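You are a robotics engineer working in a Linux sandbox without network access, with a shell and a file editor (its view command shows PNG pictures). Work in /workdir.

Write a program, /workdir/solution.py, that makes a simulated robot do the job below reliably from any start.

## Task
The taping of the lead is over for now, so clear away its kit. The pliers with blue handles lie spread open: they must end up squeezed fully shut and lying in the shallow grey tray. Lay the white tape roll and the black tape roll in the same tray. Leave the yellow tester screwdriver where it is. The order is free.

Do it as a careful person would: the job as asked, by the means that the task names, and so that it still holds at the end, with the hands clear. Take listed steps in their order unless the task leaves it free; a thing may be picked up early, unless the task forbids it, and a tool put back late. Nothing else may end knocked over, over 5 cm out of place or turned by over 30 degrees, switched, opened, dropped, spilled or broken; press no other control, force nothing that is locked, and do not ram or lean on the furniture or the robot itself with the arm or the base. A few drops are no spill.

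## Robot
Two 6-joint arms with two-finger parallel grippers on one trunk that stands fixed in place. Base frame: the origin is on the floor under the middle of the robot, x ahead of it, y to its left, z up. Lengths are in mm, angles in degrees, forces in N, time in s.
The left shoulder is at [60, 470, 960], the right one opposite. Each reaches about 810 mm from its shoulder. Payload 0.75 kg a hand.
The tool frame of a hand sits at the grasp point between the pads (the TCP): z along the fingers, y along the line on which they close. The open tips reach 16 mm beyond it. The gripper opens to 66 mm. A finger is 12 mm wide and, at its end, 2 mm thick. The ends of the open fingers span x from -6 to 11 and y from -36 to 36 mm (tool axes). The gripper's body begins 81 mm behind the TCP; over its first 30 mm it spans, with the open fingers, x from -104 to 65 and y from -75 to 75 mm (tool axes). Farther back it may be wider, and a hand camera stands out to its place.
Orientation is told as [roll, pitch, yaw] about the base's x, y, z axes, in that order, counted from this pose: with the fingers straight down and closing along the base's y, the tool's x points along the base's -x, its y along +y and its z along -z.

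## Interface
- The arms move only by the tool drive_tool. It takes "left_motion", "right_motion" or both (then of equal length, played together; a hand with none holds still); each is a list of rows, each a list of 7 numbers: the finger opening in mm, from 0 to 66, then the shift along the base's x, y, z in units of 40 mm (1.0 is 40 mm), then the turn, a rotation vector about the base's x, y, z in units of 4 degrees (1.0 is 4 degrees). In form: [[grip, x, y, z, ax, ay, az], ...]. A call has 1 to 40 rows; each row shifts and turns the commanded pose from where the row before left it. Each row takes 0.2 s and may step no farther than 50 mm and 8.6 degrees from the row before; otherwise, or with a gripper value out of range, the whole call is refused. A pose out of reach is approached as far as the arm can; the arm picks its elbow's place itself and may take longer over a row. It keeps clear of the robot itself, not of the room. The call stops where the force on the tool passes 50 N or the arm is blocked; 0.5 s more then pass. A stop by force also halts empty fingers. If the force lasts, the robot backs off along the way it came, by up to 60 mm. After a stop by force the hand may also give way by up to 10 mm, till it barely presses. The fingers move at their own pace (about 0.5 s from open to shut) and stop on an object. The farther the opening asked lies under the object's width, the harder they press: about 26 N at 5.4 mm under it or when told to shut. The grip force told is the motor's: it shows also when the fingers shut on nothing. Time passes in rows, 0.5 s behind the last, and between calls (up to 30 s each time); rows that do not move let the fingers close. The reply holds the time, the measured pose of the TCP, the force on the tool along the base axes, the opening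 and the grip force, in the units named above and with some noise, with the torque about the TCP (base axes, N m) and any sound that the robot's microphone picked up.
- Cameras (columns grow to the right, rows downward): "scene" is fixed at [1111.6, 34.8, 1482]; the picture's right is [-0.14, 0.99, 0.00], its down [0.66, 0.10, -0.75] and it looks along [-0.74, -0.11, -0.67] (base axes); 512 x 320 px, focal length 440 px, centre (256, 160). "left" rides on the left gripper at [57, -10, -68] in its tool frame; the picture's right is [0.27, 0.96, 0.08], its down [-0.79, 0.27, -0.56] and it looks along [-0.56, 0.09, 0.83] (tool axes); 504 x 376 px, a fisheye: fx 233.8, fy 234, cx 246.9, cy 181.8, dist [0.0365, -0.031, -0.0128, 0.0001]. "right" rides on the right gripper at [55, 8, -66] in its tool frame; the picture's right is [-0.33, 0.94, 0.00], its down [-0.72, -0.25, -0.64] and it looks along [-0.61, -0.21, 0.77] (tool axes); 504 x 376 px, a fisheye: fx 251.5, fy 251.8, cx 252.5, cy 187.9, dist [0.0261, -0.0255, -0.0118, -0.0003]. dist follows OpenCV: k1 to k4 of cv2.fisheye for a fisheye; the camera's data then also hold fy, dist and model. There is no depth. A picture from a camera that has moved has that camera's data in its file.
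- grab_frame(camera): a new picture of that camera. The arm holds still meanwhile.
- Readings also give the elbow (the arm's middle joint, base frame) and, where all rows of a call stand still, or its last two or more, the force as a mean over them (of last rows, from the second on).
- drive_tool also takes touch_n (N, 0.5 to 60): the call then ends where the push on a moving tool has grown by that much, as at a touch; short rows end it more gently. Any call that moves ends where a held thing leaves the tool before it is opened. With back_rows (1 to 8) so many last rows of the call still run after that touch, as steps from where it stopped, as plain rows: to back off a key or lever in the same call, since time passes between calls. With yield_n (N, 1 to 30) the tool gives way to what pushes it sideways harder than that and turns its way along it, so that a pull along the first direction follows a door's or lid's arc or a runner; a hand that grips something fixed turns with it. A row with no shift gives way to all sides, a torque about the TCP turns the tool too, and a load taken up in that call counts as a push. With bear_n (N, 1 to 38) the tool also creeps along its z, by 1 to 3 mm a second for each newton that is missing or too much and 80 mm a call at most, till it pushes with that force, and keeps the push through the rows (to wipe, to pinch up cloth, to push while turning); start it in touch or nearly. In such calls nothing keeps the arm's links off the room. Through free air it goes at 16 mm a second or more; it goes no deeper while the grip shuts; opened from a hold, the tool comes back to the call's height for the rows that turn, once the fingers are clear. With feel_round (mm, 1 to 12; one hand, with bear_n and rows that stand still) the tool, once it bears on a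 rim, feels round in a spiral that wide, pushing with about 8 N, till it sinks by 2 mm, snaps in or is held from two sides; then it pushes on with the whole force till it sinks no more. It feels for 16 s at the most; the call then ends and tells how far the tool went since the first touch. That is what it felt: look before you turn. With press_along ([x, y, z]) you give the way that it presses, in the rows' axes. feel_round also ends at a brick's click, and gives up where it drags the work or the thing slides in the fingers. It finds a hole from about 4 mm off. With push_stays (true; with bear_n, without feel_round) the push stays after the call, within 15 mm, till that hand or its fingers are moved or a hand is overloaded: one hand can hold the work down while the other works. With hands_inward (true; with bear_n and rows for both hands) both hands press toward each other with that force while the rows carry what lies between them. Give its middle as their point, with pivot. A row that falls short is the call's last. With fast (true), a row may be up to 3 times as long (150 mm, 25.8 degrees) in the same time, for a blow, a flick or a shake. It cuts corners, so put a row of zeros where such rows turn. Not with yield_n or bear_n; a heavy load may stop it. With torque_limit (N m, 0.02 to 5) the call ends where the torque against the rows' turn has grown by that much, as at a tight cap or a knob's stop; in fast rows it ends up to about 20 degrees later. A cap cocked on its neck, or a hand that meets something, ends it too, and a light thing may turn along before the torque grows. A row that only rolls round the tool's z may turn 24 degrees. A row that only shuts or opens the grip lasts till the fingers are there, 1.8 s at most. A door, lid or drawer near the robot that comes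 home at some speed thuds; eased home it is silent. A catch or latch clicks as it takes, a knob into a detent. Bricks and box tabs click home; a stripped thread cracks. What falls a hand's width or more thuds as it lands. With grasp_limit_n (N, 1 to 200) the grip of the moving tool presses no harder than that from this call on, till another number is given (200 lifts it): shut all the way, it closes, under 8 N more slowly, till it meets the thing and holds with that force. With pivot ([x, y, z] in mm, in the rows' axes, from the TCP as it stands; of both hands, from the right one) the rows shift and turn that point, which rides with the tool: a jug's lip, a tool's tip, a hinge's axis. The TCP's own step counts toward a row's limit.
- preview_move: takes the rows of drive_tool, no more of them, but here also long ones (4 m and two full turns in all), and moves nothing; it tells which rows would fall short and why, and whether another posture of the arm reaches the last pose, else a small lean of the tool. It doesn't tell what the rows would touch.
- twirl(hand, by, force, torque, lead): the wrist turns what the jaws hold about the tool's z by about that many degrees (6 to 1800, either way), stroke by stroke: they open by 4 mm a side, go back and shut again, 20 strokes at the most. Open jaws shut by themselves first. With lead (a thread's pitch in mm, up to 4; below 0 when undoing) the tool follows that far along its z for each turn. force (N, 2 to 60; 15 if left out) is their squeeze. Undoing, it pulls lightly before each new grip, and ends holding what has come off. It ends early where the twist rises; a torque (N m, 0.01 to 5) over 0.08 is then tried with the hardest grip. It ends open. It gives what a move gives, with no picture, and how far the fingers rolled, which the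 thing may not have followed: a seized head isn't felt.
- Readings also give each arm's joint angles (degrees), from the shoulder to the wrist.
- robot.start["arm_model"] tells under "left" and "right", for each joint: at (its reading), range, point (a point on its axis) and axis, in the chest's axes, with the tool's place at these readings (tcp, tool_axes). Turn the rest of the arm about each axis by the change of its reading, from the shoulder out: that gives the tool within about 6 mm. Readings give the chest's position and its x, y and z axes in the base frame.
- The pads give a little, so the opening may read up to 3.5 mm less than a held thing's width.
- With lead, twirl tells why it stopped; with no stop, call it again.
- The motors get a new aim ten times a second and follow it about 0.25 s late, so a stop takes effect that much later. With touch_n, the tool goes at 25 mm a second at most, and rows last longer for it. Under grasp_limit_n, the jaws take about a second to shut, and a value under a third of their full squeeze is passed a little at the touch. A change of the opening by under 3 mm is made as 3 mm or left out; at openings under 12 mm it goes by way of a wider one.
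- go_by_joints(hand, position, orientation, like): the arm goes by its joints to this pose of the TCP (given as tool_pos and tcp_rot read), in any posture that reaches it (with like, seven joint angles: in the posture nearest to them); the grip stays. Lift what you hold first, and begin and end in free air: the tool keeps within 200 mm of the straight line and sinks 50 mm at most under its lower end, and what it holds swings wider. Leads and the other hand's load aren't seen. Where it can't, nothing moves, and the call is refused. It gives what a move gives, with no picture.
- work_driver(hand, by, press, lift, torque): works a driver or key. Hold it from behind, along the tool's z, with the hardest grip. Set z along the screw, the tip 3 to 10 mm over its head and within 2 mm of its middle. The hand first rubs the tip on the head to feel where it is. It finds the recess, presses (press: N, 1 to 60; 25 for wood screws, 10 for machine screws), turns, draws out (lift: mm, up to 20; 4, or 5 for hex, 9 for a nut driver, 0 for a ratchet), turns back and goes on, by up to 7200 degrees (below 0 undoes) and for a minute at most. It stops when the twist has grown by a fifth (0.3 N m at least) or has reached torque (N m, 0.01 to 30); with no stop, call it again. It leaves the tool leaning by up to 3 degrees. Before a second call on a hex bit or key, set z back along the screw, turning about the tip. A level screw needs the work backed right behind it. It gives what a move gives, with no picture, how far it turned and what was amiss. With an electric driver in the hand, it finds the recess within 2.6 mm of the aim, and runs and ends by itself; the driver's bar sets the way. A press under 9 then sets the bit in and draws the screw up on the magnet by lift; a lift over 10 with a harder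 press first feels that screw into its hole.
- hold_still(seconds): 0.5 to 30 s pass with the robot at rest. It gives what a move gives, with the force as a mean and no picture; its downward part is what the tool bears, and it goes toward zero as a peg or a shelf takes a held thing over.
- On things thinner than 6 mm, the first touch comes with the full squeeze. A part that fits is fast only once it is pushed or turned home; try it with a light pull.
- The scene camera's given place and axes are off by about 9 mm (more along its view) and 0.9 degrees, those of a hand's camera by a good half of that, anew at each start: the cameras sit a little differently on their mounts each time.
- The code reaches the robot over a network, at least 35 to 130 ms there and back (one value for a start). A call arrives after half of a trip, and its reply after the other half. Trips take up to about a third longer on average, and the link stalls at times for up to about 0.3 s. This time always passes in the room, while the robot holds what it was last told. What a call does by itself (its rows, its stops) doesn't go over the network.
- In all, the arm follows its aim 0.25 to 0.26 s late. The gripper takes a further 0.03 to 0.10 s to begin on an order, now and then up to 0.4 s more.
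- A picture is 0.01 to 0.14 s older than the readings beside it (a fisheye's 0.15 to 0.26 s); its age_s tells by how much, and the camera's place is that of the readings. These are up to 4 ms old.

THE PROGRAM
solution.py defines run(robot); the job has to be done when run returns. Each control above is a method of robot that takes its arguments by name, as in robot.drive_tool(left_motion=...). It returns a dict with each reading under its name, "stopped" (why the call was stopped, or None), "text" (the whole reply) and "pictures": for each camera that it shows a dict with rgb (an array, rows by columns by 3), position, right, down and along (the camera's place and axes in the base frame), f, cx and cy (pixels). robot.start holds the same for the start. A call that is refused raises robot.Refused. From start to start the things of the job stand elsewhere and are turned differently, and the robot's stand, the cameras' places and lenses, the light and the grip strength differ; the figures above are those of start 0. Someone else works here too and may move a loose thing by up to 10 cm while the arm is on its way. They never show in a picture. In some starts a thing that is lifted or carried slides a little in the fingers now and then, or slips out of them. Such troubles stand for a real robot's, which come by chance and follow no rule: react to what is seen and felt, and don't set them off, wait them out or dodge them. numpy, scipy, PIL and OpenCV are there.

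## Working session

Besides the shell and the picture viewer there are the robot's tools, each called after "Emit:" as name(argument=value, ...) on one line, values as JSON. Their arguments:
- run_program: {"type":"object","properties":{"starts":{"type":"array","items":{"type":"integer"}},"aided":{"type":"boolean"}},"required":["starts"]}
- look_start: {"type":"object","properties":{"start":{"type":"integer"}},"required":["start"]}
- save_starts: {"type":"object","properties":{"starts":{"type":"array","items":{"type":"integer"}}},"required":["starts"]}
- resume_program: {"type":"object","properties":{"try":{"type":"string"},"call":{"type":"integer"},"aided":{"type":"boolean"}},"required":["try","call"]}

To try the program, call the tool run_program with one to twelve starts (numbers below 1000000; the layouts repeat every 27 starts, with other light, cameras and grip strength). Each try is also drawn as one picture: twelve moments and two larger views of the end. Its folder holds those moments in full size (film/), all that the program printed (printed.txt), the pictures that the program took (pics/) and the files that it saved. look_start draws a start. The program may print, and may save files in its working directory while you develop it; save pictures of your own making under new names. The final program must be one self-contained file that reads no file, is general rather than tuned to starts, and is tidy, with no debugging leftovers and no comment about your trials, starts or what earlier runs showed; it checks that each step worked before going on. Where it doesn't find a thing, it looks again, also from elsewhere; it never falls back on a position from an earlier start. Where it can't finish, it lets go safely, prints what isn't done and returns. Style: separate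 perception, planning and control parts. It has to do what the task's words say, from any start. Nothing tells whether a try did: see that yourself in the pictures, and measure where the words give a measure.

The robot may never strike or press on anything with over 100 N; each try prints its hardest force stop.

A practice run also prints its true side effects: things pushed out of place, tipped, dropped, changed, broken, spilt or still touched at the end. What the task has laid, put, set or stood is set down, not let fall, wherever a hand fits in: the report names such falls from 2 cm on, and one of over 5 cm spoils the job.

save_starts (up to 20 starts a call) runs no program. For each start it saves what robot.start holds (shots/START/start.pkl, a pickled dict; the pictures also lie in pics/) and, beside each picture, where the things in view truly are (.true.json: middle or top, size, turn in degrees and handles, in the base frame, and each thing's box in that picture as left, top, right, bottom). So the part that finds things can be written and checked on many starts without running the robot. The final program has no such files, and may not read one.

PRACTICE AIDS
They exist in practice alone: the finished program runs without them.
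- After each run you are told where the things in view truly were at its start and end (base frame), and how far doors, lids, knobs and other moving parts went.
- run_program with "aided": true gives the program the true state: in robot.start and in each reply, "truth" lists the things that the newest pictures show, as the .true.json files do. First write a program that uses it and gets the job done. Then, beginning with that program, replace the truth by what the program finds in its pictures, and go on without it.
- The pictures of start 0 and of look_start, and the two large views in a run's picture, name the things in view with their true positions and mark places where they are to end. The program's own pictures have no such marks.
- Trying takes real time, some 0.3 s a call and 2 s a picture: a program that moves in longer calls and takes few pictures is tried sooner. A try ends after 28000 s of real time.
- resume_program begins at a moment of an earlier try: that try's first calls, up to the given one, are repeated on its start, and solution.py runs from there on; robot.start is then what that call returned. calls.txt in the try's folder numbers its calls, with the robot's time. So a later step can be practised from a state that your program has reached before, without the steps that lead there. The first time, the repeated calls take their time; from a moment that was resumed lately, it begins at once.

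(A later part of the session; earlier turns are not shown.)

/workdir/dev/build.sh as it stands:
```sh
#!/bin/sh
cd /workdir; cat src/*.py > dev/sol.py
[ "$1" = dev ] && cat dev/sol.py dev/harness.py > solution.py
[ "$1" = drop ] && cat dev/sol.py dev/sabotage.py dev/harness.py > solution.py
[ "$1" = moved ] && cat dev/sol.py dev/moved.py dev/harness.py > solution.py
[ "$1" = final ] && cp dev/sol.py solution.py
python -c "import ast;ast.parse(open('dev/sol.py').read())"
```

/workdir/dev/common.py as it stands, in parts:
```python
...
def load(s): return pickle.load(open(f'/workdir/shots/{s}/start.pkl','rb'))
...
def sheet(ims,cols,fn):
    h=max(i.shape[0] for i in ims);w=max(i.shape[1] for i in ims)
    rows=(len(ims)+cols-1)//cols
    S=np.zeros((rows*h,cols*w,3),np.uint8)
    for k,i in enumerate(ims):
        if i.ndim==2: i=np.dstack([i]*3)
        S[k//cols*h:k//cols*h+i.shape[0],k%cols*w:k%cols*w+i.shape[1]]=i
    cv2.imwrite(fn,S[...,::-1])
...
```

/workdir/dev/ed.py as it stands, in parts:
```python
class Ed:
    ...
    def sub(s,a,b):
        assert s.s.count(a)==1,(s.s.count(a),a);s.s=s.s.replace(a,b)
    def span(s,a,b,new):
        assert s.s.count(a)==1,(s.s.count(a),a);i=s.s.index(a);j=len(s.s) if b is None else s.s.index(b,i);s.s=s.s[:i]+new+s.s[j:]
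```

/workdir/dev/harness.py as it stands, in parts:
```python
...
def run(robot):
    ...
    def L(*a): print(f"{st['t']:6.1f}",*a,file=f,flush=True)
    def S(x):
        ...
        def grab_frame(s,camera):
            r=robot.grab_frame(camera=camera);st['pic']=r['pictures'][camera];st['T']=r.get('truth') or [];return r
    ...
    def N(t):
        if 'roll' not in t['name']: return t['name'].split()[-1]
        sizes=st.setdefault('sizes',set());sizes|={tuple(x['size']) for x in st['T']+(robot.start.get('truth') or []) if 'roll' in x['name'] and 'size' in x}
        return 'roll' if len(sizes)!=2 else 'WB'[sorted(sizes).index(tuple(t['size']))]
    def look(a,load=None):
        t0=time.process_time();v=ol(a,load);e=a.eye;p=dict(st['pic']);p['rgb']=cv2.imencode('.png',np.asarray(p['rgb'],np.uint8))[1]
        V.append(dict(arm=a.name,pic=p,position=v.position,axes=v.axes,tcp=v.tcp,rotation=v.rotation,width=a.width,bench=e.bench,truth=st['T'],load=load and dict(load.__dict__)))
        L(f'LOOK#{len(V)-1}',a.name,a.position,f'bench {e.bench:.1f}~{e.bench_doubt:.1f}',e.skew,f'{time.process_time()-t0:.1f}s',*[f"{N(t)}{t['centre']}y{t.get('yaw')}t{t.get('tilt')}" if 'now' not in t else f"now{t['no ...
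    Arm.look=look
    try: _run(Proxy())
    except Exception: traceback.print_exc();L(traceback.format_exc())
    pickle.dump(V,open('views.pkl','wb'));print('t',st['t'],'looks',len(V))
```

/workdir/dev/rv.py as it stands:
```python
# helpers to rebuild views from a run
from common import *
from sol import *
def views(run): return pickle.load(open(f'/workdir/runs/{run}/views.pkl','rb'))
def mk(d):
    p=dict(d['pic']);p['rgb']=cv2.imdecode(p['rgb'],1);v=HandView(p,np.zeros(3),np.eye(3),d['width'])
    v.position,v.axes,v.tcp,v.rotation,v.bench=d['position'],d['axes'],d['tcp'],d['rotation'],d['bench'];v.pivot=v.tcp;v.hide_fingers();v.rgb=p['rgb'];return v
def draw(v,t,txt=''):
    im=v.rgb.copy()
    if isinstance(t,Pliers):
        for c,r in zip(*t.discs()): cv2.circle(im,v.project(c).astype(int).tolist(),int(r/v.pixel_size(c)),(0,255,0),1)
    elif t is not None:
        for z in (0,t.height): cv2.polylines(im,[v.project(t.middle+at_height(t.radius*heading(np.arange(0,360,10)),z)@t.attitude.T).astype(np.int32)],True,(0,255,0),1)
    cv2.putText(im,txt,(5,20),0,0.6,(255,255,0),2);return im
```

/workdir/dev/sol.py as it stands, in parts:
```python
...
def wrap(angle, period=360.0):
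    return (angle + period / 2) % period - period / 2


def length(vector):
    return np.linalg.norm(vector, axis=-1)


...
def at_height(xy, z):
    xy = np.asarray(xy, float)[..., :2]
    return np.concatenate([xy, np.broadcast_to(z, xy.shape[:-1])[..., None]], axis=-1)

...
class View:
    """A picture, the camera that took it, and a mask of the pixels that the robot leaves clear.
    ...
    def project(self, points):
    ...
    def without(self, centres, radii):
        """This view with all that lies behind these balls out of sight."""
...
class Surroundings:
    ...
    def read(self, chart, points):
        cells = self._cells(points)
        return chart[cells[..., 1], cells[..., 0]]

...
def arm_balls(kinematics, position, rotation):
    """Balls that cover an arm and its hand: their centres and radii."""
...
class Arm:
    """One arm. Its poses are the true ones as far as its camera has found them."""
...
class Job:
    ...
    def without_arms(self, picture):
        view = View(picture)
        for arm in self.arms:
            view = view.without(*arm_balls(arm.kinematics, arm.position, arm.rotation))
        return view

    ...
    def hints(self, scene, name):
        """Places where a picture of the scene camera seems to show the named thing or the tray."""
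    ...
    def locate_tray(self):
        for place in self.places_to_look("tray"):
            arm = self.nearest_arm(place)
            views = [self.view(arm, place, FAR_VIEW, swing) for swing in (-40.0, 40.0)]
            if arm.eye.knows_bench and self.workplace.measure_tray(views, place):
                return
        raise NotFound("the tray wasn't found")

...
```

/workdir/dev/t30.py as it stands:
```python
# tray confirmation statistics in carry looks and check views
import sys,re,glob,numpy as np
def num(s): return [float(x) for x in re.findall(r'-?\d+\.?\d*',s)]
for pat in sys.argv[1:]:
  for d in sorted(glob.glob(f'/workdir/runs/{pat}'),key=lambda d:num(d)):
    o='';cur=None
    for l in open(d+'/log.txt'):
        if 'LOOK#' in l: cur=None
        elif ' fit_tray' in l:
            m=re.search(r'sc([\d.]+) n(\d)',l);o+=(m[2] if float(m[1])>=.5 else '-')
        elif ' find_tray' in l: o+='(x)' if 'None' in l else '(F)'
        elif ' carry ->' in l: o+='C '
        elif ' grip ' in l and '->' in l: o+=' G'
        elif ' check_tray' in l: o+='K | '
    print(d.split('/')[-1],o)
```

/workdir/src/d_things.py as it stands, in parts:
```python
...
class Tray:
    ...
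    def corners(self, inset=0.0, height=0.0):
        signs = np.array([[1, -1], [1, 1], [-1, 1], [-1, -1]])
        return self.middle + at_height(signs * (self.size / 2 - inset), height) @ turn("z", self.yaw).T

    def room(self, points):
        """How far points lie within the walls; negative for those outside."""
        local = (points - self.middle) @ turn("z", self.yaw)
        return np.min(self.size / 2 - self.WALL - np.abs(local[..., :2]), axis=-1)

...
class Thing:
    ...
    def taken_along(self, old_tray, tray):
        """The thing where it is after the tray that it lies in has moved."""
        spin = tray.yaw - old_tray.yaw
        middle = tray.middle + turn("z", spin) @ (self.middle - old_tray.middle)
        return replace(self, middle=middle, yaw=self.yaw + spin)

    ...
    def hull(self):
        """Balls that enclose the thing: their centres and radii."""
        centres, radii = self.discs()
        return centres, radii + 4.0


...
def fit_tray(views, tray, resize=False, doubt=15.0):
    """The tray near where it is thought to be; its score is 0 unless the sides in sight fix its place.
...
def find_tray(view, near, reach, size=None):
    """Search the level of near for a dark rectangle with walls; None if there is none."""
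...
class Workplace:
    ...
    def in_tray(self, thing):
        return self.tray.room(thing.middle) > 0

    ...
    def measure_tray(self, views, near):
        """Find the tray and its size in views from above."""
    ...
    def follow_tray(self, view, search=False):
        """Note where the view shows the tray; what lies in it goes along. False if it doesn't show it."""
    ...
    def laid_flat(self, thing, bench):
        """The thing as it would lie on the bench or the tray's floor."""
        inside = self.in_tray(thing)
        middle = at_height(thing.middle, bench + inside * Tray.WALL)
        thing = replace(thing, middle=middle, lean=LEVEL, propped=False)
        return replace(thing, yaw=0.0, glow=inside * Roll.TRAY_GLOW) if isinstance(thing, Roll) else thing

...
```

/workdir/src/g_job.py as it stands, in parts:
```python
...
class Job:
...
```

```bash
cd /workdir/dev && cp -r ../src bak/src_022 && cat > e.py <<'EOF'
from ed import Ed
with Ed('d_things') as e:
    e.sub("and np.all(np.abs(fit.size / Tray.USUAL_SIZE - 1) < 0.25)]","and np.all(np.abs(np.sort(fit.size) / np.sort(Tray.USUAL_SIZE) - 1) < 0.25)]")
    e.span("    def follow_tray(","    def laid_flat(",'''    def follow_tray(self, view, search=False, slack=0.0):
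        """Note where the view shows the tray, if that differs by more than slack; what lies in it goes along.

        The tray's score then tells whether the view showed it.
        """
        old = self.tray = replace(self.tray, middle=at_height(self.tray.middle, view.bench), score=0.0)
        tray = fit_tray([view], old, doubt=7.0)
        if tray.score < 0.55 and search:
            tray = find_tray(view, old.middle, self.STRAY, old.size) or tray
        if tray.score < 0.5:
            return
        self.tray = replace(tray, yaw=old.yaw + wrap(tray.yaw - old.yaw, 180))
        if length(self.tray.corners() - old.corners()).max() < slack:
            self.tray = replace(old, score=tray.score)
        self.things = {name: thing.taken_along(old, self.tray) if old.room(thing.middle) > 0 else thing
                       for name, thing in self.things.items()}

''')
with Ed('g_job') as e:
    e.sub('''        self.scene = self.without_arms(robot.start["pictures"]["scene"])
''','''        self.scene = self.without_arms(View(robot.start["pictures"]["scene"]))
''')
    e.sub('''    def without_arms(self, picture):
        view = View(picture)
        for arm in self.arms:
            view = view.without(*arm_balls(arm.kinematics, arm.position, arm.rotation))
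        return view
''','''    def without_arms(self, view):
        for arm in self.arms:
            view = view.without(*arm_balls(arm.kinematics, arm.position, arm.rotation))
        return view

    def view_scene(self):
        view = View(self.robot.grab_frame(camera="scene")["pictures"]["scene"])
        view.position, view.pivot, view.bench = self.scene.position, self.work_middle, self.bench
        return self.without_arms(view)

    def align_scene(self, tray):
        """Shift the scene camera so that it sees the tray where a hand's camera has found it."""
        seen = find_tray(self.scene, tray.middle, 40.0, tray.size)
        if seen and length(tray.middle - seen.middle) < 45.0:
            self.scene.position = self.scene.position + tray.middle - seen.middle
''')
    e.sub('''        scene = self.without_arms(self.robot.grab_frame(camera="scene")["pictures"]["scene"])
        yield from self.hints(scene, name)[:2]
''','''        self.scene = self.view_scene()
        yield from self.hints(name)[:2]
''')
    e.sub("self.hints(self.scene, name)[:1]","self.hints(name)[:1]")
    e.sub('''    def hints(self, scene, name):
        """Places where a picture of the scene camera seems to show the named thing or the tray."""
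        near = at_height(self.work_middle, self.bench)
''','''    def hints(self, name):
        """Places where the scene camera's picture seems to show the named thing or the tray."""
        scene, near = self.scene, at_height(self.work_middle, self.bench)
''')
    e.sub('''self.workplace.measure_tray(views, place):
                return
''','''self.workplace.measure_tray(views, place):
                self.align_scene(self.workplace.tray)
                return
''')
    e.sub('''NEAR_VIEW, -45.0)]
''','''NEAR_VIEW, -45.0)]
        if not workplace.tray.score:
            self.locate_tray()
''')
    e.sub('''                workplace.follow_tray(view.without(*load.hull()), search=workplace.in_tray(load))
''','''                workplace.follow_tray(view.without(*load.hull()))
                if workplace.in_tray(load) and not workplace.tray.score:
                    workplace.follow_tray(self.view_scene().without(*load.hull()), search=True, slack=15.0)
''')
EOF
cat ed.py; python e.py; sed -n '/def follow_tray/,/def laid_flat/p' ../src/d_things.py
```

```text
class Ed:
    def __init__(s,n): s.p='/workdir/src/'+n+'.py';s.s=open(s.p).read()
    def __enter__(s): return s
    def __exit__(s,t,*a):
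        if t is None: open(s.p,'w').write(s.s)
    def sub(s,a,b):
        assert s.s.count(a)==1,(s.s.count(a),a);s.s=s.s.replace(a,b)
    def span(s,a,b,new):
        assert s.s.count(a)==1,(s.s.count(a),a);i=s.s.index(a);j=len(s.s) if b is None else s.s.index(b,i);s.s=s.s[:i]+new+s.s[j:]
    def follow_tray(self, view, search=False, slack=0.0):
        """Note where the view shows the tray, if that differs by more than slack; what lies in it goes along.

        The tray's score then tells whether the view showed it.
        """
        old = self.tray = replace(self.tray, middle=at_height(self.tray.middle, view.bench), score=0.0)
        tray = fit_tray([view], old, doubt=7.0)
        if tray.score < 0.55 and search:
            tray = find_tray(view, old.middle, self.STRAY, old.size) or tray
        if tray.score < 0.5:
            return
        self.tray = replace(tray, yaw=old.yaw + wrap(tray.yaw - old.yaw, 180))
        if length(self.tray.corners() - old.corners()).max() < slack:
            self.tray = replace(old, score=tray.score)
        self.things = {name: thing.taken_along(old, self.tray) if old.room(thing.middle) > 0 else thing
                       for name, thing in self.things.items()}

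    def laid_flat(self, thing, bench):
```

```bash
cd /workdir/dev && grep -n "view_scene\|align_scene\|hints(" ../src/g_job.py && python - <<'EOF'
s=open('harness.py').read()
if 'view_scene' not in s:
    s=s.replace("    Arm.look=look\n","""    Arm.look=look
    SC=[];ovs=Job.view_scene
    def view_scene(job):
        v=ovs(job);p=dict(st['pic']);p['rgb']=cv2.imencode('.png',np.asarray(p['rgb'],np.uint8))[1]
        SC.append(dict(pic=p,position=v.position,clear=v.clear>0,bench=v.bench,tray=job.workplace.tray and dict(job.workplace.tray.__dict__)));L(f'SCENE#{len(SC)-1}',v.position-p['position'],S(job.workplace.tray));return v
    Job.view_scene=view_scene
""").replace("pickle.dump(V,","pickle.dump(SC,open('scenes.pkl','wb'));pickle.dump(V,")
    open('harness.py','w').write(s)
s=open('t30.py').read()
if 'SCENE' not in s:
    open('t30.py','w').write(s.replace("        elif ' fit_tray'","        elif 'SCENE#' in l: o+='S'\n        elif ' fit_tray'"))
EOF
./build.sh moved
```

```text
49:    def view_scene(self):
54:    def align_scene(self, tray):
95:        self.scene = self.view_scene()
96:        yield from self.hints(name)[:2]
103:        return [known.middle] if known else self.hints(name)[:1]
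105:    def hints(self, name):
124:                self.align_scene(self.workplace.tray)
272:                    workplace.follow_tray(self.view_scene().without(*load.hull()), search=True, slack=15.0)
```

Emit:
run_program(starts=[54,55,56,57,58], aided=true)

```text
start 54: the program ran to its end; ended at 293 s after 201 calls; force stops 0; side effects: none; picture: runs/023_start54/film.png
truly, at the start (base frame, mm): pliers handle middle [601.0, -244.0, 791.0], turned to 25.0 degrees (shut 0.0, open 32.0); combination pliers middle [565.0, -278.0, 791.0], turned -51.0 degrees; bench tray top [527.0, 1.0, 787.0], turned -86.0 degrees; insulating tape roll middle [440.0, 181.0, 792.0], turned 19.0 degrees; insulating tape roll middle [465.0, 289.0, 792.0], turned -108.0 degrees; bench tray middle [527.0, 1.0, 795.0], turned -86.0 degrees
truly, at the end (base frame, mm): pliers handle middle [533.0, -41.0, 794.0], turned to 0.0 degrees (shut 0.0, open 32.0); combination pliers middle [534.0, -66.0, 795.0], turned 23.0 degrees; bench tray top [529.0, 3.0, 787.0], turned -87.0 degrees; insulating tape roll middle [455.0, 42.0, 796.0], turned 38.0 degrees; insulating tape roll middle [535.0, 45.0, 796.0], turned -160.0 degrees; battery tester slider middle [389.0, 706.0, 810.0], slid to -0.0 (shut 0.0, open 13.0); battery tester middle [411.0, 745.0, 797.0], turned -83.0 degrees
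truly, parts that move: pliers handle turns from 0 (shut) to 32 (open) degrees: 25 at the start, -0 to 25 on the way, 0 at the end; battery tester slider slides from 0 (shut) to 13 (open) mm: -0 at the start, -0 to -0 on the way, -0 at the end; socket one switch turns from -22 (shut) to 22 (open) degrees: -22 at the start, -22 to -22 on the way, -22 at the end; bulb holder switch turns from -22 (shut) to 22 (open) degrees: -22 at the start, -22 to -22 on the way, -22 at the end; socket two switch turns from -22 (shut) to 22 (open) degrees: -22 at the start, -22 to -22 on the way, -22 at the end
belief pliers [  4. -36.   0.]
pliers: no longer where it was seen
belief tray [ 31. -48.   0.]
belief white roll [-41.  -2.   0.]
white roll: no longer where it was seen
belief tray [ 4. 48.  0.]
belief black roll [-42. -14.   0.]
black roll: no longer where it was seen
belief tray [-1. 94.  0.]
The shut pliers and both rolls lie in the tray.
t 293.2 looks 41

start 55: the program ran to its end; ended at 399 s after 275 calls; force stops 0; side effects: none; picture: runs/023_start55/film.png
truly, at the start (base frame, mm): pliers handle middle [479.0, -352.0, 692.0], turned to 25.0 degrees (shut 0.0, open 32.0); combination pliers middle [439.0, -373.0, 692.0], turned -67.0 degrees; bench tray top [341.0, -64.0, 688.0], turned 96.0 degrees; insulating tape roll middle [366.0, 147.0, 693.0], turned 16.0 degrees; insulating tape roll middle [427.0, 254.0, 693.0], turned 114.0 degrees; bench tray middle [341.0, -64.0, 695.0], turned 96.0 degrees; light bulb middle [565.0, 158.0, 711.0], turned -121.0 degrees; hand lamp holder middle [612.0, 124.0, 704.0], turned -121.0 degrees; socket one switch middle [494.0, 339.0, 746.0], turned to -22.0 degrees (shut -22.0, open 22.0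)
truly, at the end (base frame, mm): pliers handle middle [338.0, -77.0, 695.0], turned to 0.0 degrees (shut 0.0, open 32.0); combination pliers middle [341.0, -99.0, 695.0], turned 29.0 degrees; bench tray top [341.0, -64.0, 688.0], turned 96.0 degrees; insulating tape roll middle [341.0, -7.0, 696.0], turned -164.0 degrees; insulating tape roll middle [276.0, -59.0, 696.0], turned -69.0 degrees
truly, parts that move: pliers handle turns from 0 (shut) to 32 (open) degrees: 25 at the start, -0 to 25 on the way, 0 at the end; socket one switch turns from -22 (shut) to 22 (open) degrees: -22 at the start, -22 to -22 on the way, -22 at the end; battery tester slider slides from 0 (shut) to 12 (open) mm: 0 at the start, 0 to 0 on the way, 0 at the end; bulb holder switch turns from -22 (shut) to 22 (open) degrees: -22 at the start, -22 to -22 on the way, -22 at the end; main breaker turns from -32 (shut) to 32 (open) degrees: 32 at the start, 32 to 32 on the way, 32 at the end; socket two switch turns from -22 (shut) to 22 (open) degrees: -22 at the start, -22 to -22 on the way, -22 at the end
belief pliers [68. 19.  0.]
pliers: no longer where it was seen
belief tray [35. 29.  0.]
belief white roll [ 45. -34.   0.]
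white roll: no longer where it was seen
belief tray [61. 49.  0.]
belief black roll [ 14. -37.   0.]
black roll: no longer where it was seen
belief tray [-4. 72.  0.]
The shut pliers and both rolls lie in the tray.
t 398.9 looks 54

start 56: the program ran to its end; ended at 341 s after 253 calls; force stops 0; side effects: none; picture: runs/023_start56/film.png
truly, at the start (base frame, mm): pliers handle middle [443.0, -228.0, 818.0], turned to 25.0 degrees (shut 0.0, open 32.0); combination pliers middle [444.0, -276.0, 818.0], turned -3.0 degrees; bench tray top [430.0, 36.0, 814.0], turned -97.0 degrees; insulating tape roll middle [360.0, 314.0, 819.0], turned 22.0 degrees; insulating tape roll middle [535.0, 267.0, 819.0], turned 64.0 degrees; bench tray middle [430.0, 36.0, 822.0], turned -97.0 degrees
truly, at the end (base frame, mm): pliers handle middle [441.0, 22.0, 821.0], turned to 0.5 degrees (shut 0.0, open 32.0); combination pliers middle [444.0, -2.0, 821.0], turned 25.0 degrees; bench tray top [432.0, 38.0, 814.0], turned -98.0 degrees; insulating tape roll middle [358.0, 52.0, 823.0], turned -4.0 degrees; insulating tape roll middle [432.0, 85.0, 823.0], turned 6.0 degrees
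truly, parts that move: pliers handle turns from 0 (shut) to 32 (open) degrees: 25 at the start, -0 to 25 on the way, 0.5 at the end; socket one switch turns from -22 (shut) to 22 (open) degrees: -22 at the start, -22 to -22 on the way, -22 at the end; battery tester slider slides from 0 (shut) to 13 (open) mm: 0 at the start, 0 to 0 on the way, 0 at the end; socket two switch turns from -22 (shut) to 22 (open) degrees: -22 at the start, -22 to -22 on the way, -22 at the end; bulb holder switch turns from -22 (shut) to 22 (open) degrees: -22 at the start, -22 to -22 on the way, -22 at the end
belief pliers [33.  2.  0.]
pliers: no longer where it was seen
belief tray [ 49. -85.   0.]
belief white roll [-33. -13.   0.]
white roll: no longer where it was seen
belief tray [ 13. -46.   0.]
belief black roll [-30.  39.   0.]
black roll: no longer where it was seen
belief tray [56. 34.  0.]
The shut pliers and both rolls lie in the tray.
t 340.9 looks 52

start 57: the program ran to its end; ended at 337 s after 213 calls; force stops 0; side effects: none; picture: runs/023_start57/film.png
truly, at the start (base frame, mm): pliers handle middle [369.0, -440.0, 862.0], turned to 25.0 degrees (shut 0.0, open 32.0); combination pliers middle [322.0, -424.0, 862.0], turned -114.0 degrees; bench tray top [502.0, -140.0, 858.0], turned -88.0 degrees; insulating tape roll middle [288.0, 18.0, 863.0], turned -128.0 degrees; insulating tape roll middle [457.0, 184.0, 863.0], turned 29.0 degrees; battery tester slider middle [379.0, 563.0, 884.0], slid to 0.0 (shut 0.0, open 13.0); battery tester middle [407.0, 597.0, 869.0], turned -94.0 degrees; bulb holder switch middle [593.0, 469.0, 930.0], turned to -22.0 degrees (shut -22.0, open 22.0); socket two switch middle [587.0, 368.0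, 930.0], turned to -22.0 degrees (shut -22.0, open 22.0); blackened bulb middle [671.0, 464.0, 994.0], turned -94.0 degrees; main breaker middle [639.0, 578.0, 934.0], turned to 32.0 degrees (shut -32.0, open 32.0); socket one switch middle [581.0, 278.0, 930.0], turned to -22.0 degrees (shut -22.0, open 22.0); bench tray middle [502.0, -140.0, 866.0], turned -88.0 degrees
truly, at the end (base frame, mm): pliers handle middle [494.0, -127.0, 865.0], turned to 0.0 degrees (shut 0.0, open 32.0); combination pliers middle [501.0, -150.0, 865.0], turned 37.0 degrees; bench tray top [507.0, -139.0, 858.0], turned -87.0 degrees; insulating tape roll middle [532.0, -200.0, 867.0], turned -45.0 degrees; insulating tape roll middle [447.0, -89.0, 867.0], turned -114.0 degrees; socket one switch middle [581.0, 278.0, 930.0], turned to -22.0 degrees (shut -22.0, open 22.0)
truly, parts that move: pliers handle turns from 0 (shut) to 32 (open) degrees: 25 at the start, -0 to 25 on the way, 0 at the end; battery tester slider slides from 0 (shut) to 13 (open) mm: 0 at the start, 0 to 0 on the way, 0 at the end; bulb holder switch turns from -22 (shut) to 22 (open) degrees: -22 at the start, -22 to -22 on the way, -22 at the end; socket two switch turns from -22 (shut) to 22 (open) degrees: -22 at the start, -22 to -22 on the way, -22 at the end; main breaker turns from -32 (shut) to 32 (open) degrees: 32 at the start, 32 to 32 on the way, 32 at the end; socket one switch turns from -22 (shut) to 22 (open) degrees: -22 at the start, -22 to -22 on the way, -22 at the end; top parts chest drawer slides from 0 (shut) to 484 (open) mm: 0 at the start, 0 to 0 on the way, 0 at the end
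belief pliers [ 21. -54.   0.]
pliers: no longer where it was seen
belief tray [ 28. -42.   0.]
belief white roll [ 43. -85.   0.]
white roll: no longer where it was seen
belief tray [ 34. -23.   0.]
belief black roll [-16.  95.   0.]
black roll: no longer where it was seen
belief tray [23. 38.  0.]
The shut pliers and both rolls lie in the tray.
t 337.3 looks 47

start 58: the program ran to its end; ended at 377 s after 257 calls; force stops 0; side effects: none; picture: runs/023_start58/film.png
truly, at the start (base frame, mm): pliers handle middle [560.0, -268.0, 825.0], turned to 25.0 degrees (shut 0.0, open 32.0); combination pliers middle [520.0, -295.0, 825.0], turned -60.0 degrees; bench tray top [430.0, -69.0, 820.0], turned -86.0 degrees; insulating tape roll middle [300.0, 165.0, 826.0], turned 53.0 degrees; insulating tape roll middle [446.0, 189.0, 826.0], turned 157.0 degrees; bench tray middle [430.0, -69.0, 828.0], turned -86.0 degrees; light bulb middle [631.0, 171.0, 845.0], turned -117.0 degrees; hand lamp holder middle [683.0, 137.0, 837.0], turned -117.0 degrees; socket one switch middle [544.0, 358.0, 889.0], turned to -22.0 degrees (shut -22.0, open 22.0)
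truly, at the end (base frame, mm): pliers handle middle [415.0, -62.0, 828.0], turned to 0.0 degrees (shut 0.0, open 32.0); combination pliers middle [424.0, -83.0, 828.0], turned 43.0 degrees; bench tray top [434.0, -69.0, 820.0], turned -86.0 degrees; insulating tape roll middle [370.0, -22.0, 829.0], turned 146.0 degrees; insulating tape roll middle [512.0, -103.0, 829.0], turned 136.0 degrees; socket one switch middle [544.0, 358.0, 889.0], turned to -22.0 degrees (shut -22.0, open 22.0)
truly, parts that move: pliers handle turns from 0 (shut) to 32 (open) degrees: 25 at the start, -0 to 25 on the way, 0 at the end; socket one switch turns from -22 (shut) to 22 (open) degrees: -22 at the start, -22 to -22 on the way, -22 at the end; battery tester slider slides from 0 (shut) to 13 (open) mm: 0 at the start, 0 to 0 on the way, 0 at the end; socket two switch turns from -22 (shut) to 22 (open) degrees: -22 at the start, -22 to -22 on the way, -22 at the end; bulb holder switch turns from -22 (shut) to 22 (open) degrees: -22 at the start, -22 to -22 on the way, -22 at the end; main breaker turns from -32 (shut) to 32 (open) degrees: 32 at the start, 32 to 32 on the way, 32 at the end
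belief pliers [-29.  66.   0.]
pliers: no longer where it was seen
belief tray [ 52. -29.   0.]
belief white roll [-77.  45.   0.]
white roll: no longer where it was seen
belief tray [ 1. 35.  0.]
belief black roll [-2. 45.  0.]
black roll: no longer where it was seen
belief tray [  1. -38.   0.]
The shut pliers and both rolls lie in the tray.
t 376.6 looks 51
```

```bash
cd /workdir/dev && python sm.py '023_*'; python t30.py '023_*'; grep -h -A2 'SCENE#' ../runs/023_start5[46]/log.txt | grep -v '^--' | grep -v '      \.' | cut -c1-170
```

```text
023_start54 [38s Pr c2.0 p-15] **48s#4 no longer where it was seen** [58s Pr c1.9 p-15] L1.2 L2.2 [142s Wl c1.1 p-5] **148s#18 no longer where it was seen** [156s Wl c0.9 p-5] L0.6 L-0.3 [216s Bl c2.0 p-20] **221s#30 no longer where it was seen** [229s Bl c1.9 p-20] L0.4 L1.3
023_start55 [26s Pr c2.6 p0] **36s#4 no longer where it was seen** [45s Pr c1.5 p0] L0.2 tilt-p7#12 L6.7 [122s Wl c0.8 p-5] **128s#19 no longer where it was seen** [135s Wl c0.3 p-5] L0.5 L18.5 L0.7 [214s Wl c2.6 p15] L0.3 L-1.5 [297s Bl c4.2 p-20] **307s#42 no longer where it was seen** [318s Bl c2.8 p-15] L0.1 L2.4
023_start56 [28s Pr c3.8 p-10] **36s#4 no longer where it was seen** [43s Pr c3.0 p-5] L1.5 L2.0 TRAY+4#14 [117s Wl c0.2 p5] **123s#18 no longer where it was seen** [132s Wl c0.2 p5] L0.7 L11.1 tilt-W21#27 [204s Wl c28.9 p0] L-2.4 TRAY+3#35 MOVED-pliers18#35 L0.6 TRAY+4#37 [264s Bl c0.0 p0] **269s#41 no longer where it was seen** [276s Bl c0.0 p0] L-0.1 L-0.8
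023_start57 [21s Pr c6.3 p10 slide t90] **26s#4 no longer where it was seen** [34s Pr c5.8 p-25] L1.6 L2.7 [115s Wr c0.2 p0] **122s#19 no longer where it was seen** [130s Wr c0.2 p0] L1.2 L-3.5 TRAY+5#28 [237s Bl c8.3 p-40] **247s#36 no longer where it was seen** [259s Bl c9.6 p-40] L3.9 L-10.4
023_start58 [24s Pr c1.9 p0] **34s#4 no longer where it was seen** [44s Pr c0.2 p0] L2.1 L-0.1 [125s Wl c8.7 p-5] **135s#18 no longer where it was seen** [146s Wl c7.9 p-5] L0.4 L1.1 [220s Bl c14.9 p-40] **230s#31 no longer where it was seen** [249s Bl c13.2 p0 relay] L1.0 L0.4 [315s Br c1.8 p-20] L1.1 L1.9
023_start54 (x)S(F)(F)4(F)3232 G---S-(F)-S4-(F)4K | 3343 G2-S-(F)444K | 3-3- G---S-(F)344K | 
023_start55 (F)(F)4(F)2-2- G----S-(F)244K | 3232 G--S-(x)-(F)4K | 32 G-3--S344K | 3-3- G---S-(x)-S-(F)-S444K | 
023_start56 (F)(F)4(F)2333 G---S-(F)344K | 2-2- G----S-(x)-(F)444K | 44 G3444K | 3-3- G---S-(F)444K | 
023_start57 (F)(F)4(F)2222 G---S-(F)2344K | 4343 G---S-(F)444K | S23443-22 G---S-(F)344K | 
023_start58 (F)(F)4(F)3-3- G--S-(F)-S3344K | 4343 G---S-(F)444K | 3-3-44 G43 G---S-(F)-S344K | 
  12.1 SCENE#0 [0. 0. 0.] None
  12.1 find_tray  [428.  -34.1 767.3] 520.0 -> <tray [514.6  22.6 767.3] y4.3 [276.3 218.5] sc0.78 n4> 1.2s
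  95.0 SCENE#1 [ 18.  -10.7  -0. ] <tray [558.5 -42.8 784.3] y-4.3 [254.1 211.9] sc0.00 n2>
  95.0 fit_tray -> <tray [558.2 -41.3 784.3] y-4.5 [254.1 211.9] sc0.00 n0> 0.1s
  95.0 find_tray  [558.5 -42.8 784.3] 150.0 [254.1 211.9] -> <tray [530.5  -5.8 784.3] y183.0 [254.1 211.9] sc0.73 n3> 1.0s
  98.6 SCENE#2 [ 18.  -10.7  -0. ] <tray [530.5  -5.8 784.5] y3.0 [254.1 211.9] sc0.00 n3>
  98.6 fit_tray -> <tray [530.2  -6.3 784.5] y3.6 [254.1 211.9] sc0.71 n4> 0.1s
  98.6 renew_goal right  -> <pliers [515.  -54.7 787.5] y23.0 l[0. 0.] s1.075 0.0 sc1.09> 0.1s
 182.1 SCENE#3 [ 18.  -10.7  -0. ] <tray [530.6  47.  785.7] y-8.4 [254.1 211.9] sc0.00 n2>
 182.1 fit_tray -> <tray [530.9  47.2 785.7] y-8.2 [254.1 211.9] sc0.00 n2> 0.1s
 182.1 find_tray  [530.6  47.  785.7] 150.0 [254.1 211.9] -> <tray [529.8  -6.  785.7] y4.1 [254.1 211.9] sc0.79 n4> 0.9s
 258.8 SCENE#4 [ 18.  -10.7  -0. ] <tray [528.4  94.5 784.2] y5.7 [254.1 211.9] sc0.00 n3>
 258.8 fit_tray -> <tray [524.6  93.  784.2] y4.8 [254.1 211.9] sc0.00 n1> 0.1s
 258.8 find_tray  [528.4  94.5 784.2] 150.0 [254.1 211.9] -> <tray [530.9  -2.1 784.2] y3.4 [254.1 211.9] sc0.81 n4> 1.0s
  75.4 SCENE#0 [-11.8   0.6   0. ] <tray [473.7 -47.6 810. ] y80.4 [198.1 238. ] sc0.00 n3>
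  75.4 fit_tray -> <tray [473.6 -47.8 810. ] y80.4 [198.1 238. ] sc0.00 n0> 0.1s
  75.4 find_tray  [473.7 -47.6 810. ] 150.0 [198.1 238. ] -> <tray [423.3  43.  810. ] y81.6 [198.1 238. ] sc0.89 n3> 0.9s
 168.5 SCENE#1 [-11.8   0.6   0. ] <tray [440.8   3.1 809.3] y94.2 [198.1 238. ] sc0.00 n2>
 168.5 fit_tray -> <tray [438.9   3.  809.1] y94.3 [198.1 238. ] sc0.00 n0> 0.1s
 168.5 find_tray  [440.8   3.1 809.1] 150.0 [198.1 238. ] -> None 1.0s
 307.7 SCENE#2 [-11.8   0.6   0. ] <tray [490.2  79.8 811.4] y81.8 [198.1 238. ] sc0.00 n3>
 307.7 fit_tray -> <tray [490.4  81.2 811.4] y81.5 [198.1 238. ] sc0.00 n0> 0.1s
 307.7 find_tray  [490.2  79.8 811.4] 150.0 [198.1 238. ] -> <tray [425.1  42.1 811.4] y80.7 [198.1 238. ] sc0.79 n3> 0.9s
```

```bash
cd /workdir/dev && export OMP_NUM_THREADS=1 OPENBLAS_NUM_THREADS=1 && cat > t32.py <<'EOF'
from rv import *
import sys
ims=[]
for a in sys.argv[1:]:
    run,k=a.split(':');d=pickle.load(open(f'/workdir/runs/{run}/scenes.pkl','rb'))[int(k)]
    p=dict(d['pic']);p['rgb']=cv2.imdecode(p['rgb'],1);v=View(p);v.position=d['position'];im=p['rgb'].copy()
    cv2.drawContours(im,cv2.findContours((~d['clear']).astype(np.uint8),1,1)[0],-1,(255,0,0),1)
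    t=Tray(**d['tray']);cv2.polylines(im,[v.project(t.corners(0,t.height)).astype(np.int32)],True,(0,255,0),1)
    ims.append(cv2.resize(im,None,fx=1.4,fy=1.4))
sheet(ims,2,'/workdir/out/vw.png')
EOF
python t32.py 023_start56:1 023_start55:1 023_start55:3 023_start58:0
```

```text
(no output)
```

View /workdir/out/vw.png

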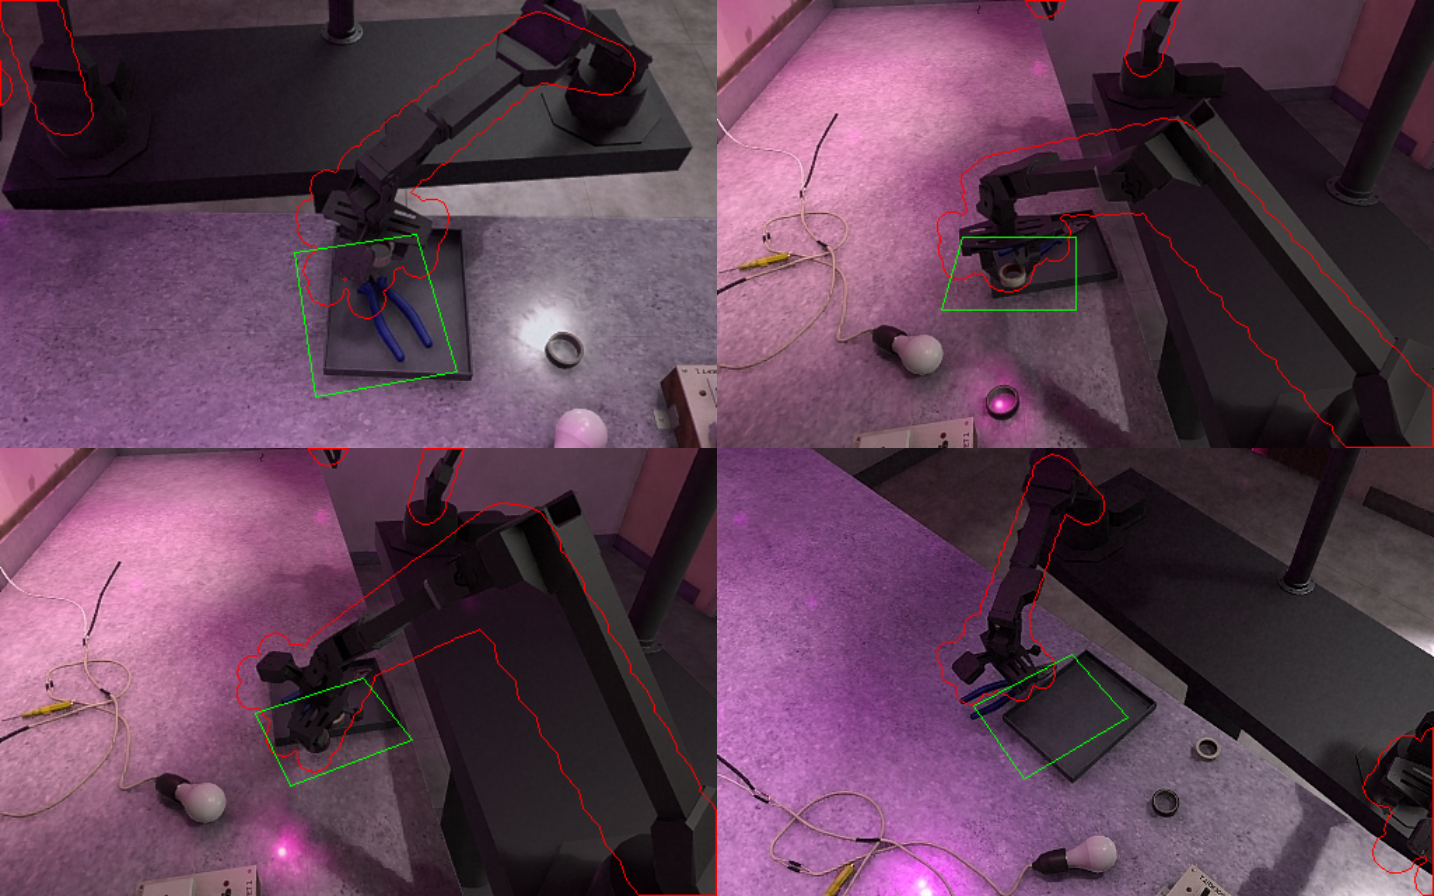

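```bash
cd /workdir/dev && export OMP_NUM_THREADS=1 OPENBLAS_NUM_THREADS=1 && cat > e.py <<'EOF'
from ed import Ed
with Ed('d_things') as e:
    e.sub("    usual = Tray.USUAL_SIZE if size is None else size\n","    usual, least, most = (Tray.USUAL_SIZE, 0.42, 0.64) if size is None else (size, 0.49, 0.57)\n")
    e.sub("int(0.42 * usual[axis] / step), int(0.64 * usual[axis] / step)","int(least * usual[axis] / step), int(most * usual[axis] / step)")
with Ed('g_job') as e:
    e.sub("if workplace.in_tray(load) and not workplace.tray.score:","if not workplace.tray.score:")
    e.sub("slack=15.0","slack=25.0")
EOF
python e.py && ./build.sh dev && cat > t33.py <<'EOF'
from rv import *
import sys,glob
for f in sorted(glob.glob(f'/workdir/runs/{sys.argv[1]}/scenes.pkl')):
  for k,d in enumerate(pickle.load(open(f,'rb'))):
    if not d['tray']: continue
    p=dict(d['pic']);p['rgb']=cv2.imdecode(p['rgb'],1);v=View(p);v.position=d['position'];v.clear=d['clear'].astype(np.float32)
    t=Tray(**d['tray']);v.pivot=t.middle;r=find_tray(v,t.middle,150,t.size)
    print(f.split('/')[-2],k,r and (r.middle.round(),round(r.yaw%180),round(r.score,2),r.sides_seen))
EOF
python t33.py '023_*'
```

```text
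023_start54 1 (array([531.,  -8., 784.]), 3, np.float64(0.72), np.int64(3))
023_start54 2 (array([529.,  -9., 784.]), 5, np.float64(0.74), np.int64(4))
023_start54 3 (array([530.,  -6., 786.]), 4, np.float64(0.81), np.int64(4))
023_start54 4 (array([531.,  -2., 784.]), 3, np.float64(0.81), np.int64(4))
023_start55 0 (array([337., -66., 685.]), 95, np.float64(0.81), np.int64(3))
023_start55 1 None
023_start55 2 None
023_start55 3 None
023_start55 4 (array([338., -66., 684.]), 94, np.float64(0.75), np.int64(3))
023_start55 5 (array([337., -69., 684.]), 94, np.float64(0.76), np.int64(4))
023_start56 0 (array([423.,  43., 810.]), 82, np.float64(0.9), np.int64(3))
023_start56 1 None
023_start56 2 (array([425.,  42., 811.]), 81, np.float64(0.79), np.int64(3))
023_start57 0 (array([ 500., -144.,  853.]), 2, np.float64(0.84), np.int64(4))
023_start57 1 (array([ 501., -137.,  858.]), 2, np.float64(0.79), np.int64(3))
023_start57 2 (array([ 505., -142.,  854.]), 2, np.float64(0.85), np.int64(4))
023_start57 3 (array([ 505., -139.,  860.]), 3, np.float64(0.79), np.int64(4))
023_start58 0 (array([431., -69., 815.]), 5, np.float64(0.92), np.int64(4))
023_start58 1 (array([430., -68., 815.]), 4, np.float64(0.91), np.int64(3))
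023_start58 2 (array([433., -70., 816.]), 5, np.float64(0.9), np.int64(3))
023_start58 3 (array([432., -69., 816.]), 4, np.float64(0.91), np.int64(4))
023_start58 4 (array([432., -68., 816.]), 5, np.float64(0.91), np.int64(3))
```

```bash
cd /workdir/dev && ./build.sh moved
```

```text
(no output)
```

Emit:
run_program(starts=[55,56,59,60], aided=true)

```text
start 55: the program ran to its end; ended at 511 s after 339 calls; force stops 0; side effects: none; picture: runs/024_start55/film.png
truly, at the start (base frame, mm): pliers handle middle [479.0, -352.0, 692.0], turned to 25.0 degrees (shut 0.0, open 32.0); combination pliers middle [439.0, -373.0, 692.0], turned -67.0 degrees; bench tray top [341.0, -64.0, 688.0], turned 96.0 degrees; insulating tape roll middle [366.0, 147.0, 693.0], turned 16.0 degrees; insulating tape roll middle [427.0, 254.0, 693.0], turned 114.0 degrees; bench tray middle [341.0, -64.0, 695.0], turned 96.0 degrees; light bulb middle [565.0, 158.0, 711.0], turned -121.0 degrees; hand lamp holder middle [612.0, 124.0, 704.0], turned -121.0 degrees; socket one switch middle [494.0, 339.0, 746.0], turned to -22.0 degrees (shut -22.0, open 22.0)
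truly, at the end (base frame, mm): pliers handle middle [341.0, -85.0, 695.0], turned to 0.0 degrees (shut 0.0, open 32.0); combination pliers middle [345.0, -107.0, 695.0], turned 29.0 degrees; bench tray top [343.0, -70.0, 688.0], turned 96.0 degrees; insulating tape roll middle [328.0, -29.0, 696.0], turned 8.0 degrees; insulating tape roll middle [267.0, -46.0, 696.0], turned -63.0 degrees
truly, parts that move: pliers handle turns from 0 (shut) to 32 (open) degrees: 25 at the start, -0 to 25 on the way, 0 at the end; socket one switch turns from -22 (shut) to 22 (open) degrees: -22 at the start, -22 to -22 on the way, -22 at the end; battery tester slider slides from 0 (shut) to 12 (open) mm: 0 at the start, 0 to 0 on the way, 0 at the end; bulb holder switch turns from -22 (shut) to 22 (open) degrees: -22 at the start, -22 to -22 on the way, -22 at the end; main breaker turns from -32 (shut) to 32 (open) degrees: 32 at the start, 32 to 32 on the way, 32 at the end; socket two switch turns from -22 (shut) to 22 (open) degrees: -22 at the start, -22 to -22 on the way, -22 at the end
belief pliers [-33.  83.   0.]
pliers: no longer where it was seen
belief tray [ 88. -17.   0.]
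belief white roll [-58. -81.   0.]
white roll: no longer where it was seen
belief tray [42. 72.  0.]
belief black roll [-58.  33.   0.]
black roll: no longer where it was seen
belief tray [38. 73.  0.]
The shut pliers and both rolls lie in the tray.
t 510.8 looks 67

start 56: the program ran to its end; ended at 270 s after 199 calls; force stops 0; side effects: none; picture: runs/024_start56/film.png
truly, at the start (base frame, mm): pliers handle middle [443.0, -228.0, 818.0], turned to 25.0 degrees (shut 0.0, open 32.0); combination pliers middle [444.0, -276.0, 818.0], turned -3.0 degrees; bench tray top [430.0, 36.0, 814.0], turned -97.0 degrees; insulating tape roll middle [360.0, 314.0, 819.0], turned 22.0 degrees; insulating tape roll middle [535.0, 267.0, 819.0], turned 64.0 degrees; bench tray middle [430.0, 36.0, 822.0], turned -97.0 degrees
truly, at the end (base frame, mm): pliers handle middle [428.0, 19.0, 821.0], turned to 0.0 degrees (shut 0.0, open 32.0); combination pliers middle [427.0, -4.0, 821.0], turned 17.0 degrees; bench tray top [434.0, 34.0, 814.0], turned -97.0 degrees; insulating tape roll middle [363.0, 49.0, 823.0], turned -31.0 degrees; insulating tape roll middle [434.0, 87.0, 823.0], turned 11.0 degrees
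truly, parts that move: pliers handle turns from 0 (shut) to 32 (open) degrees: 25 at the start, -0 to 25 on the way, 0 at the end; socket one switch turns from -22 (shut) to 22 (open) degrees: -22 at the start, -22 to -22 on the way, -22 at the end; battery tester slider slides from 0 (shut) to 13 (open) mm: 0 at the start, 0 to 0 on the way, 0 at the end; socket two switch turns from -22 (shut) to 22 (open) degrees: -22 at the start, -22 to -22 on the way, -22 at the end; bulb holder switch turns from -22 (shut) to 22 (open) degrees: -22 at the start, -22 to -22 on the way, -22 at the end
belief pliers [-42.  17.   0.]
pliers: no longer where it was seen
belief tray [ 17. -95.   0.]
belief white roll [ 53. -10.   0.]
white roll: no longer where it was seen
belief tray [16. 58.  0.]
belief black roll [-31. -53.   0.]
black roll: no longer where it was seen
belief tray [73. 67.  0.]
The shut pliers and both rolls lie in the tray.
t 269.7 looks 41

start 59: the program ran to its end; ended at 294 s after 197 calls; force stops 0; side effects: none; picture: runs/024_start59/film.png
truly, at the start (base frame, mm): pliers handle middle [442.0, -270.0, 840.0], turned to 25.0 degrees (shut 0.0, open 32.0); combination pliers middle [423.0, -315.0, 840.0], turned -27.0 degrees; bench tray top [408.0, 38.0, 835.0], turned 179.0 degrees; insulating tape roll middle [405.0, 216.0, 841.0], turned -18.0 degrees; insulating tape roll middle [342.0, 243.0, 841.0], turned 156.0 degrees; bench tray middle [408.0, 38.0, 844.0], turned 179.0 degrees
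truly, at the end (base frame, mm): pliers handle middle [415.0, 48.0, 843.0], turned to 0.0 degrees (shut 0.0, open 32.0); combination pliers middle [432.0, 31.0, 843.0], turned 63.0 degrees; bench tray top [408.0, 37.0, 835.0], turned 180.0 degrees; insulating tape roll middle [365.0, 107.0, 844.0], turned -13.0 degrees; insulating tape roll middle [355.0, 45.0, 844.0], turned -1.0 degrees
truly, parts that move: pliers handle turns from 0 (shut) to 32 (open) degrees: 25 at the start, -0 to 25 on the way, 0 at the end; socket one switch turns from -22 (shut) to 22 (open) degrees: -22 at the start, -22 to -22 on the way, -22 at the end; socket two switch turns from -22 (shut) to 22 (open) degrees: -22 at the start, -22 to -22 on the way, -22 at the end; bulb holder switch turns from -22 (shut) to 22 (open) degrees: -22 at the start, -22 to -22 on the way, -22 at the end; battery tester slider slides from 0 (shut) to 13 (open) mm: 0 at the start, 0 to 0 on the way, 0 at the end
belief pliers [-46.  -3.   0.]
pliers: no longer where it was seen
belief tray [ 43. -29.   0.]
belief white roll [29. 43.  0.]
white roll: no longer where it was seen
belief tray [ 10. -34.   0.]
belief black roll [-29. -39.   0.]
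black roll: no longer where it was seen
belief tray [67. 34.  0.]
The shut pliers and both rolls lie in the tray.
t 294.1 looks 41

start 60: the program ran to its end; ended at 271 s after 198 calls; force stops 0; side effects: none; picture: runs/024_start60/film.png
truly, at the start (base frame, mm): pliers handle middle [410.0, -848.0, 770.0], turned to 25.0 degrees (shut 0.0, open 32.0); combination pliers middle [389.0, -892.0, 771.0], turned -30.0 degrees; bench tray top [574.0, -644.0, 766.0], turned -129.0 degrees; insulating tape roll middle [705.0, -381.0, 772.0], turned -94.0 degrees; insulating tape roll middle [767.0, -465.0, 772.0], turned -64.0 degrees; bench tray middle [574.0, -644.0, 774.0], turned -129.0 degrees
truly, at the end (base frame, mm): pliers handle middle [561.0, -662.0, 773.0], turned to 0.0 degrees (shut 0.0, open 32.0); combination pliers middle [546.0, -680.0, 774.0], turned -20.0 degrees; bench tray top [572.0, -642.0, 766.0], turned -128.0 degrees; insulating tape roll middle [607.0, -599.0, 775.0], turned -92.0 degrees; insulating tape roll middle [528.0, -590.0, 775.0], turned 22.0 degrees; bench tray middle [572.0, -642.0, 774.0], turned -128.0 degrees
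truly, parts that move: pliers handle turns from 0 (shut) to 32 (open) degrees: 25 at the start, -0 to 25 on the way, 0 at the end; top parts chest drawer slides from 0 (shut) to 479 (open) mm: 0 at the start, 0 to 0 on the way, 0 at the end; second parts chest drawer slides from 0 (shut) to 479 (open) mm: 0 at the start, 0 to 0 on the way, 0 at the end; third parts chest drawer slides from 0 (shut) to 479 (open) mm: 0 at the start, 0 to 0 on the way, 0 at the end; socket one switch turns from -22 (shut) to 22 (open) degrees: -22 at the start, -22 to -22 on the way, -22 at the end; socket two switch turns from -22 (shut) to 22 (open) degrees: -22 at the start, -22 to -22 on the way, -22 at the end; bulb holder switch turns from -22 (shut) to 22 (open) degrees: -22 at the start, -22 to -22 on the way, -22 at the end; battery tester slider slides from 0 (shut) to 13 (open) mm: 0 at the start, 0 to 0 on the way, 0 at the end
belief pliers [58. 68.  0.]
pliers: no longer where it was seen
belief tray [ 5. 46.  0.]
belief white roll [-34. -75.   0.]
white roll: no longer where it was seen
belief tray [12. 42.  0.]
belief black roll [-19.  45.   0.]
black roll: no longer where it was seen
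belief tray [ 10. -84.   0.]
The shut pliers and both rolls lie in the tray.
t 270.7 looks 41
```

```bash
cd /workdir/dev && python sm.py '024_*'; python t30.py '024_*'
```

```text
024_start55 [26s Pr c2.6 p0] **36s#4 no longer where it was seen** [45s Pr c2.6 p0] L0.2 L0.1 [124s Wl c0.2 p-5] **131s#18 no longer where it was seen** [138s Wl c0.2 p-5] L2.4 L4.4 TRAY+6#25 [215s Wl c0.6 p-5] L0.1 L0.0 TRAY+3#37 [291s Bl c4.9 p15] **301s#41 no longer where it was seen** [311s Bl c4.4 p15] L0.9 L19.1 L5.7 [426s Bl c4.9 p15] L0.4 L5.1
024_start56 [28s Pr c3.0 p-5] **35s#4 no longer where it was seen** [43s Pr c2.6 p-5] L1.2 L2.3 TRAY+4#14 [117s Wl c0.2 p5] **124s#18 no longer where it was seen** [132s Wl c0.5 p10] L-0.5 L2.0 TRAY+4#27 [195s Bl c0.0 p0] **200s#31 no longer where it was seen** [208s Bl c0.0 p0] L-0.8 L-0.3
024_start59 [26s Pr c2.8 p-10] **34s#4 no longer where it was seen** [42s Pr c3.1 p-20] L1.1 L-1.2 [121s Wl c1.9 p20] **128s#18 no longer where it was seen** [135s Wl c1.9 p20] L1.4 L1.2 [194s Bl c1.2 p-5] **204s#30 no longer where it was seen** [216s Bl c1.3 p-5] L0.0 L10.4
024_start60 [26s Pr c0.2 p0] **35s#4 no longer where it was seen** [43s Pr c0.3 p0] L-0.4 L-0.3 [110s Wr c13.6 p-25] **116s#17 no longer where it was seen** [123s Wr c9.5 p-35] L1.6 L2.4 [193s Br c9.4 p-40] **198s#30 no longer where it was seen** [206s Br c11.5 p-40] L2.8 L5.4
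024_start55 (F)(F)4(F)2-2- G-S-(F)-S4-S4244K | 3232 G-S-(x)-S-(x)-(F)443K | 3344 G4444K | 3--- G-S-(x)-S-(x)-S-(x)-S-(x)-(F)4K | 3- G-S322-S2344K | 
024_start56 (F)(F)4(F)2333 G-S-(F)-S4-S3344K | 2-2- G-S-(F)-S43444K | 3-3- G-S-(F)2444K | 
024_start59 (F)(F)4(F)3222 G-S-(F)-S4-S4344K | 3333 G-S-(F)3444K | 3343 G-S-(F)43344K | 
024_start60 (F)(x)(F)4(F)2222 G-S-(F)-S4233K | 4242 G-S-(F)-S4333K | 3232 G-S-(F)-S4-S4233K | 
```

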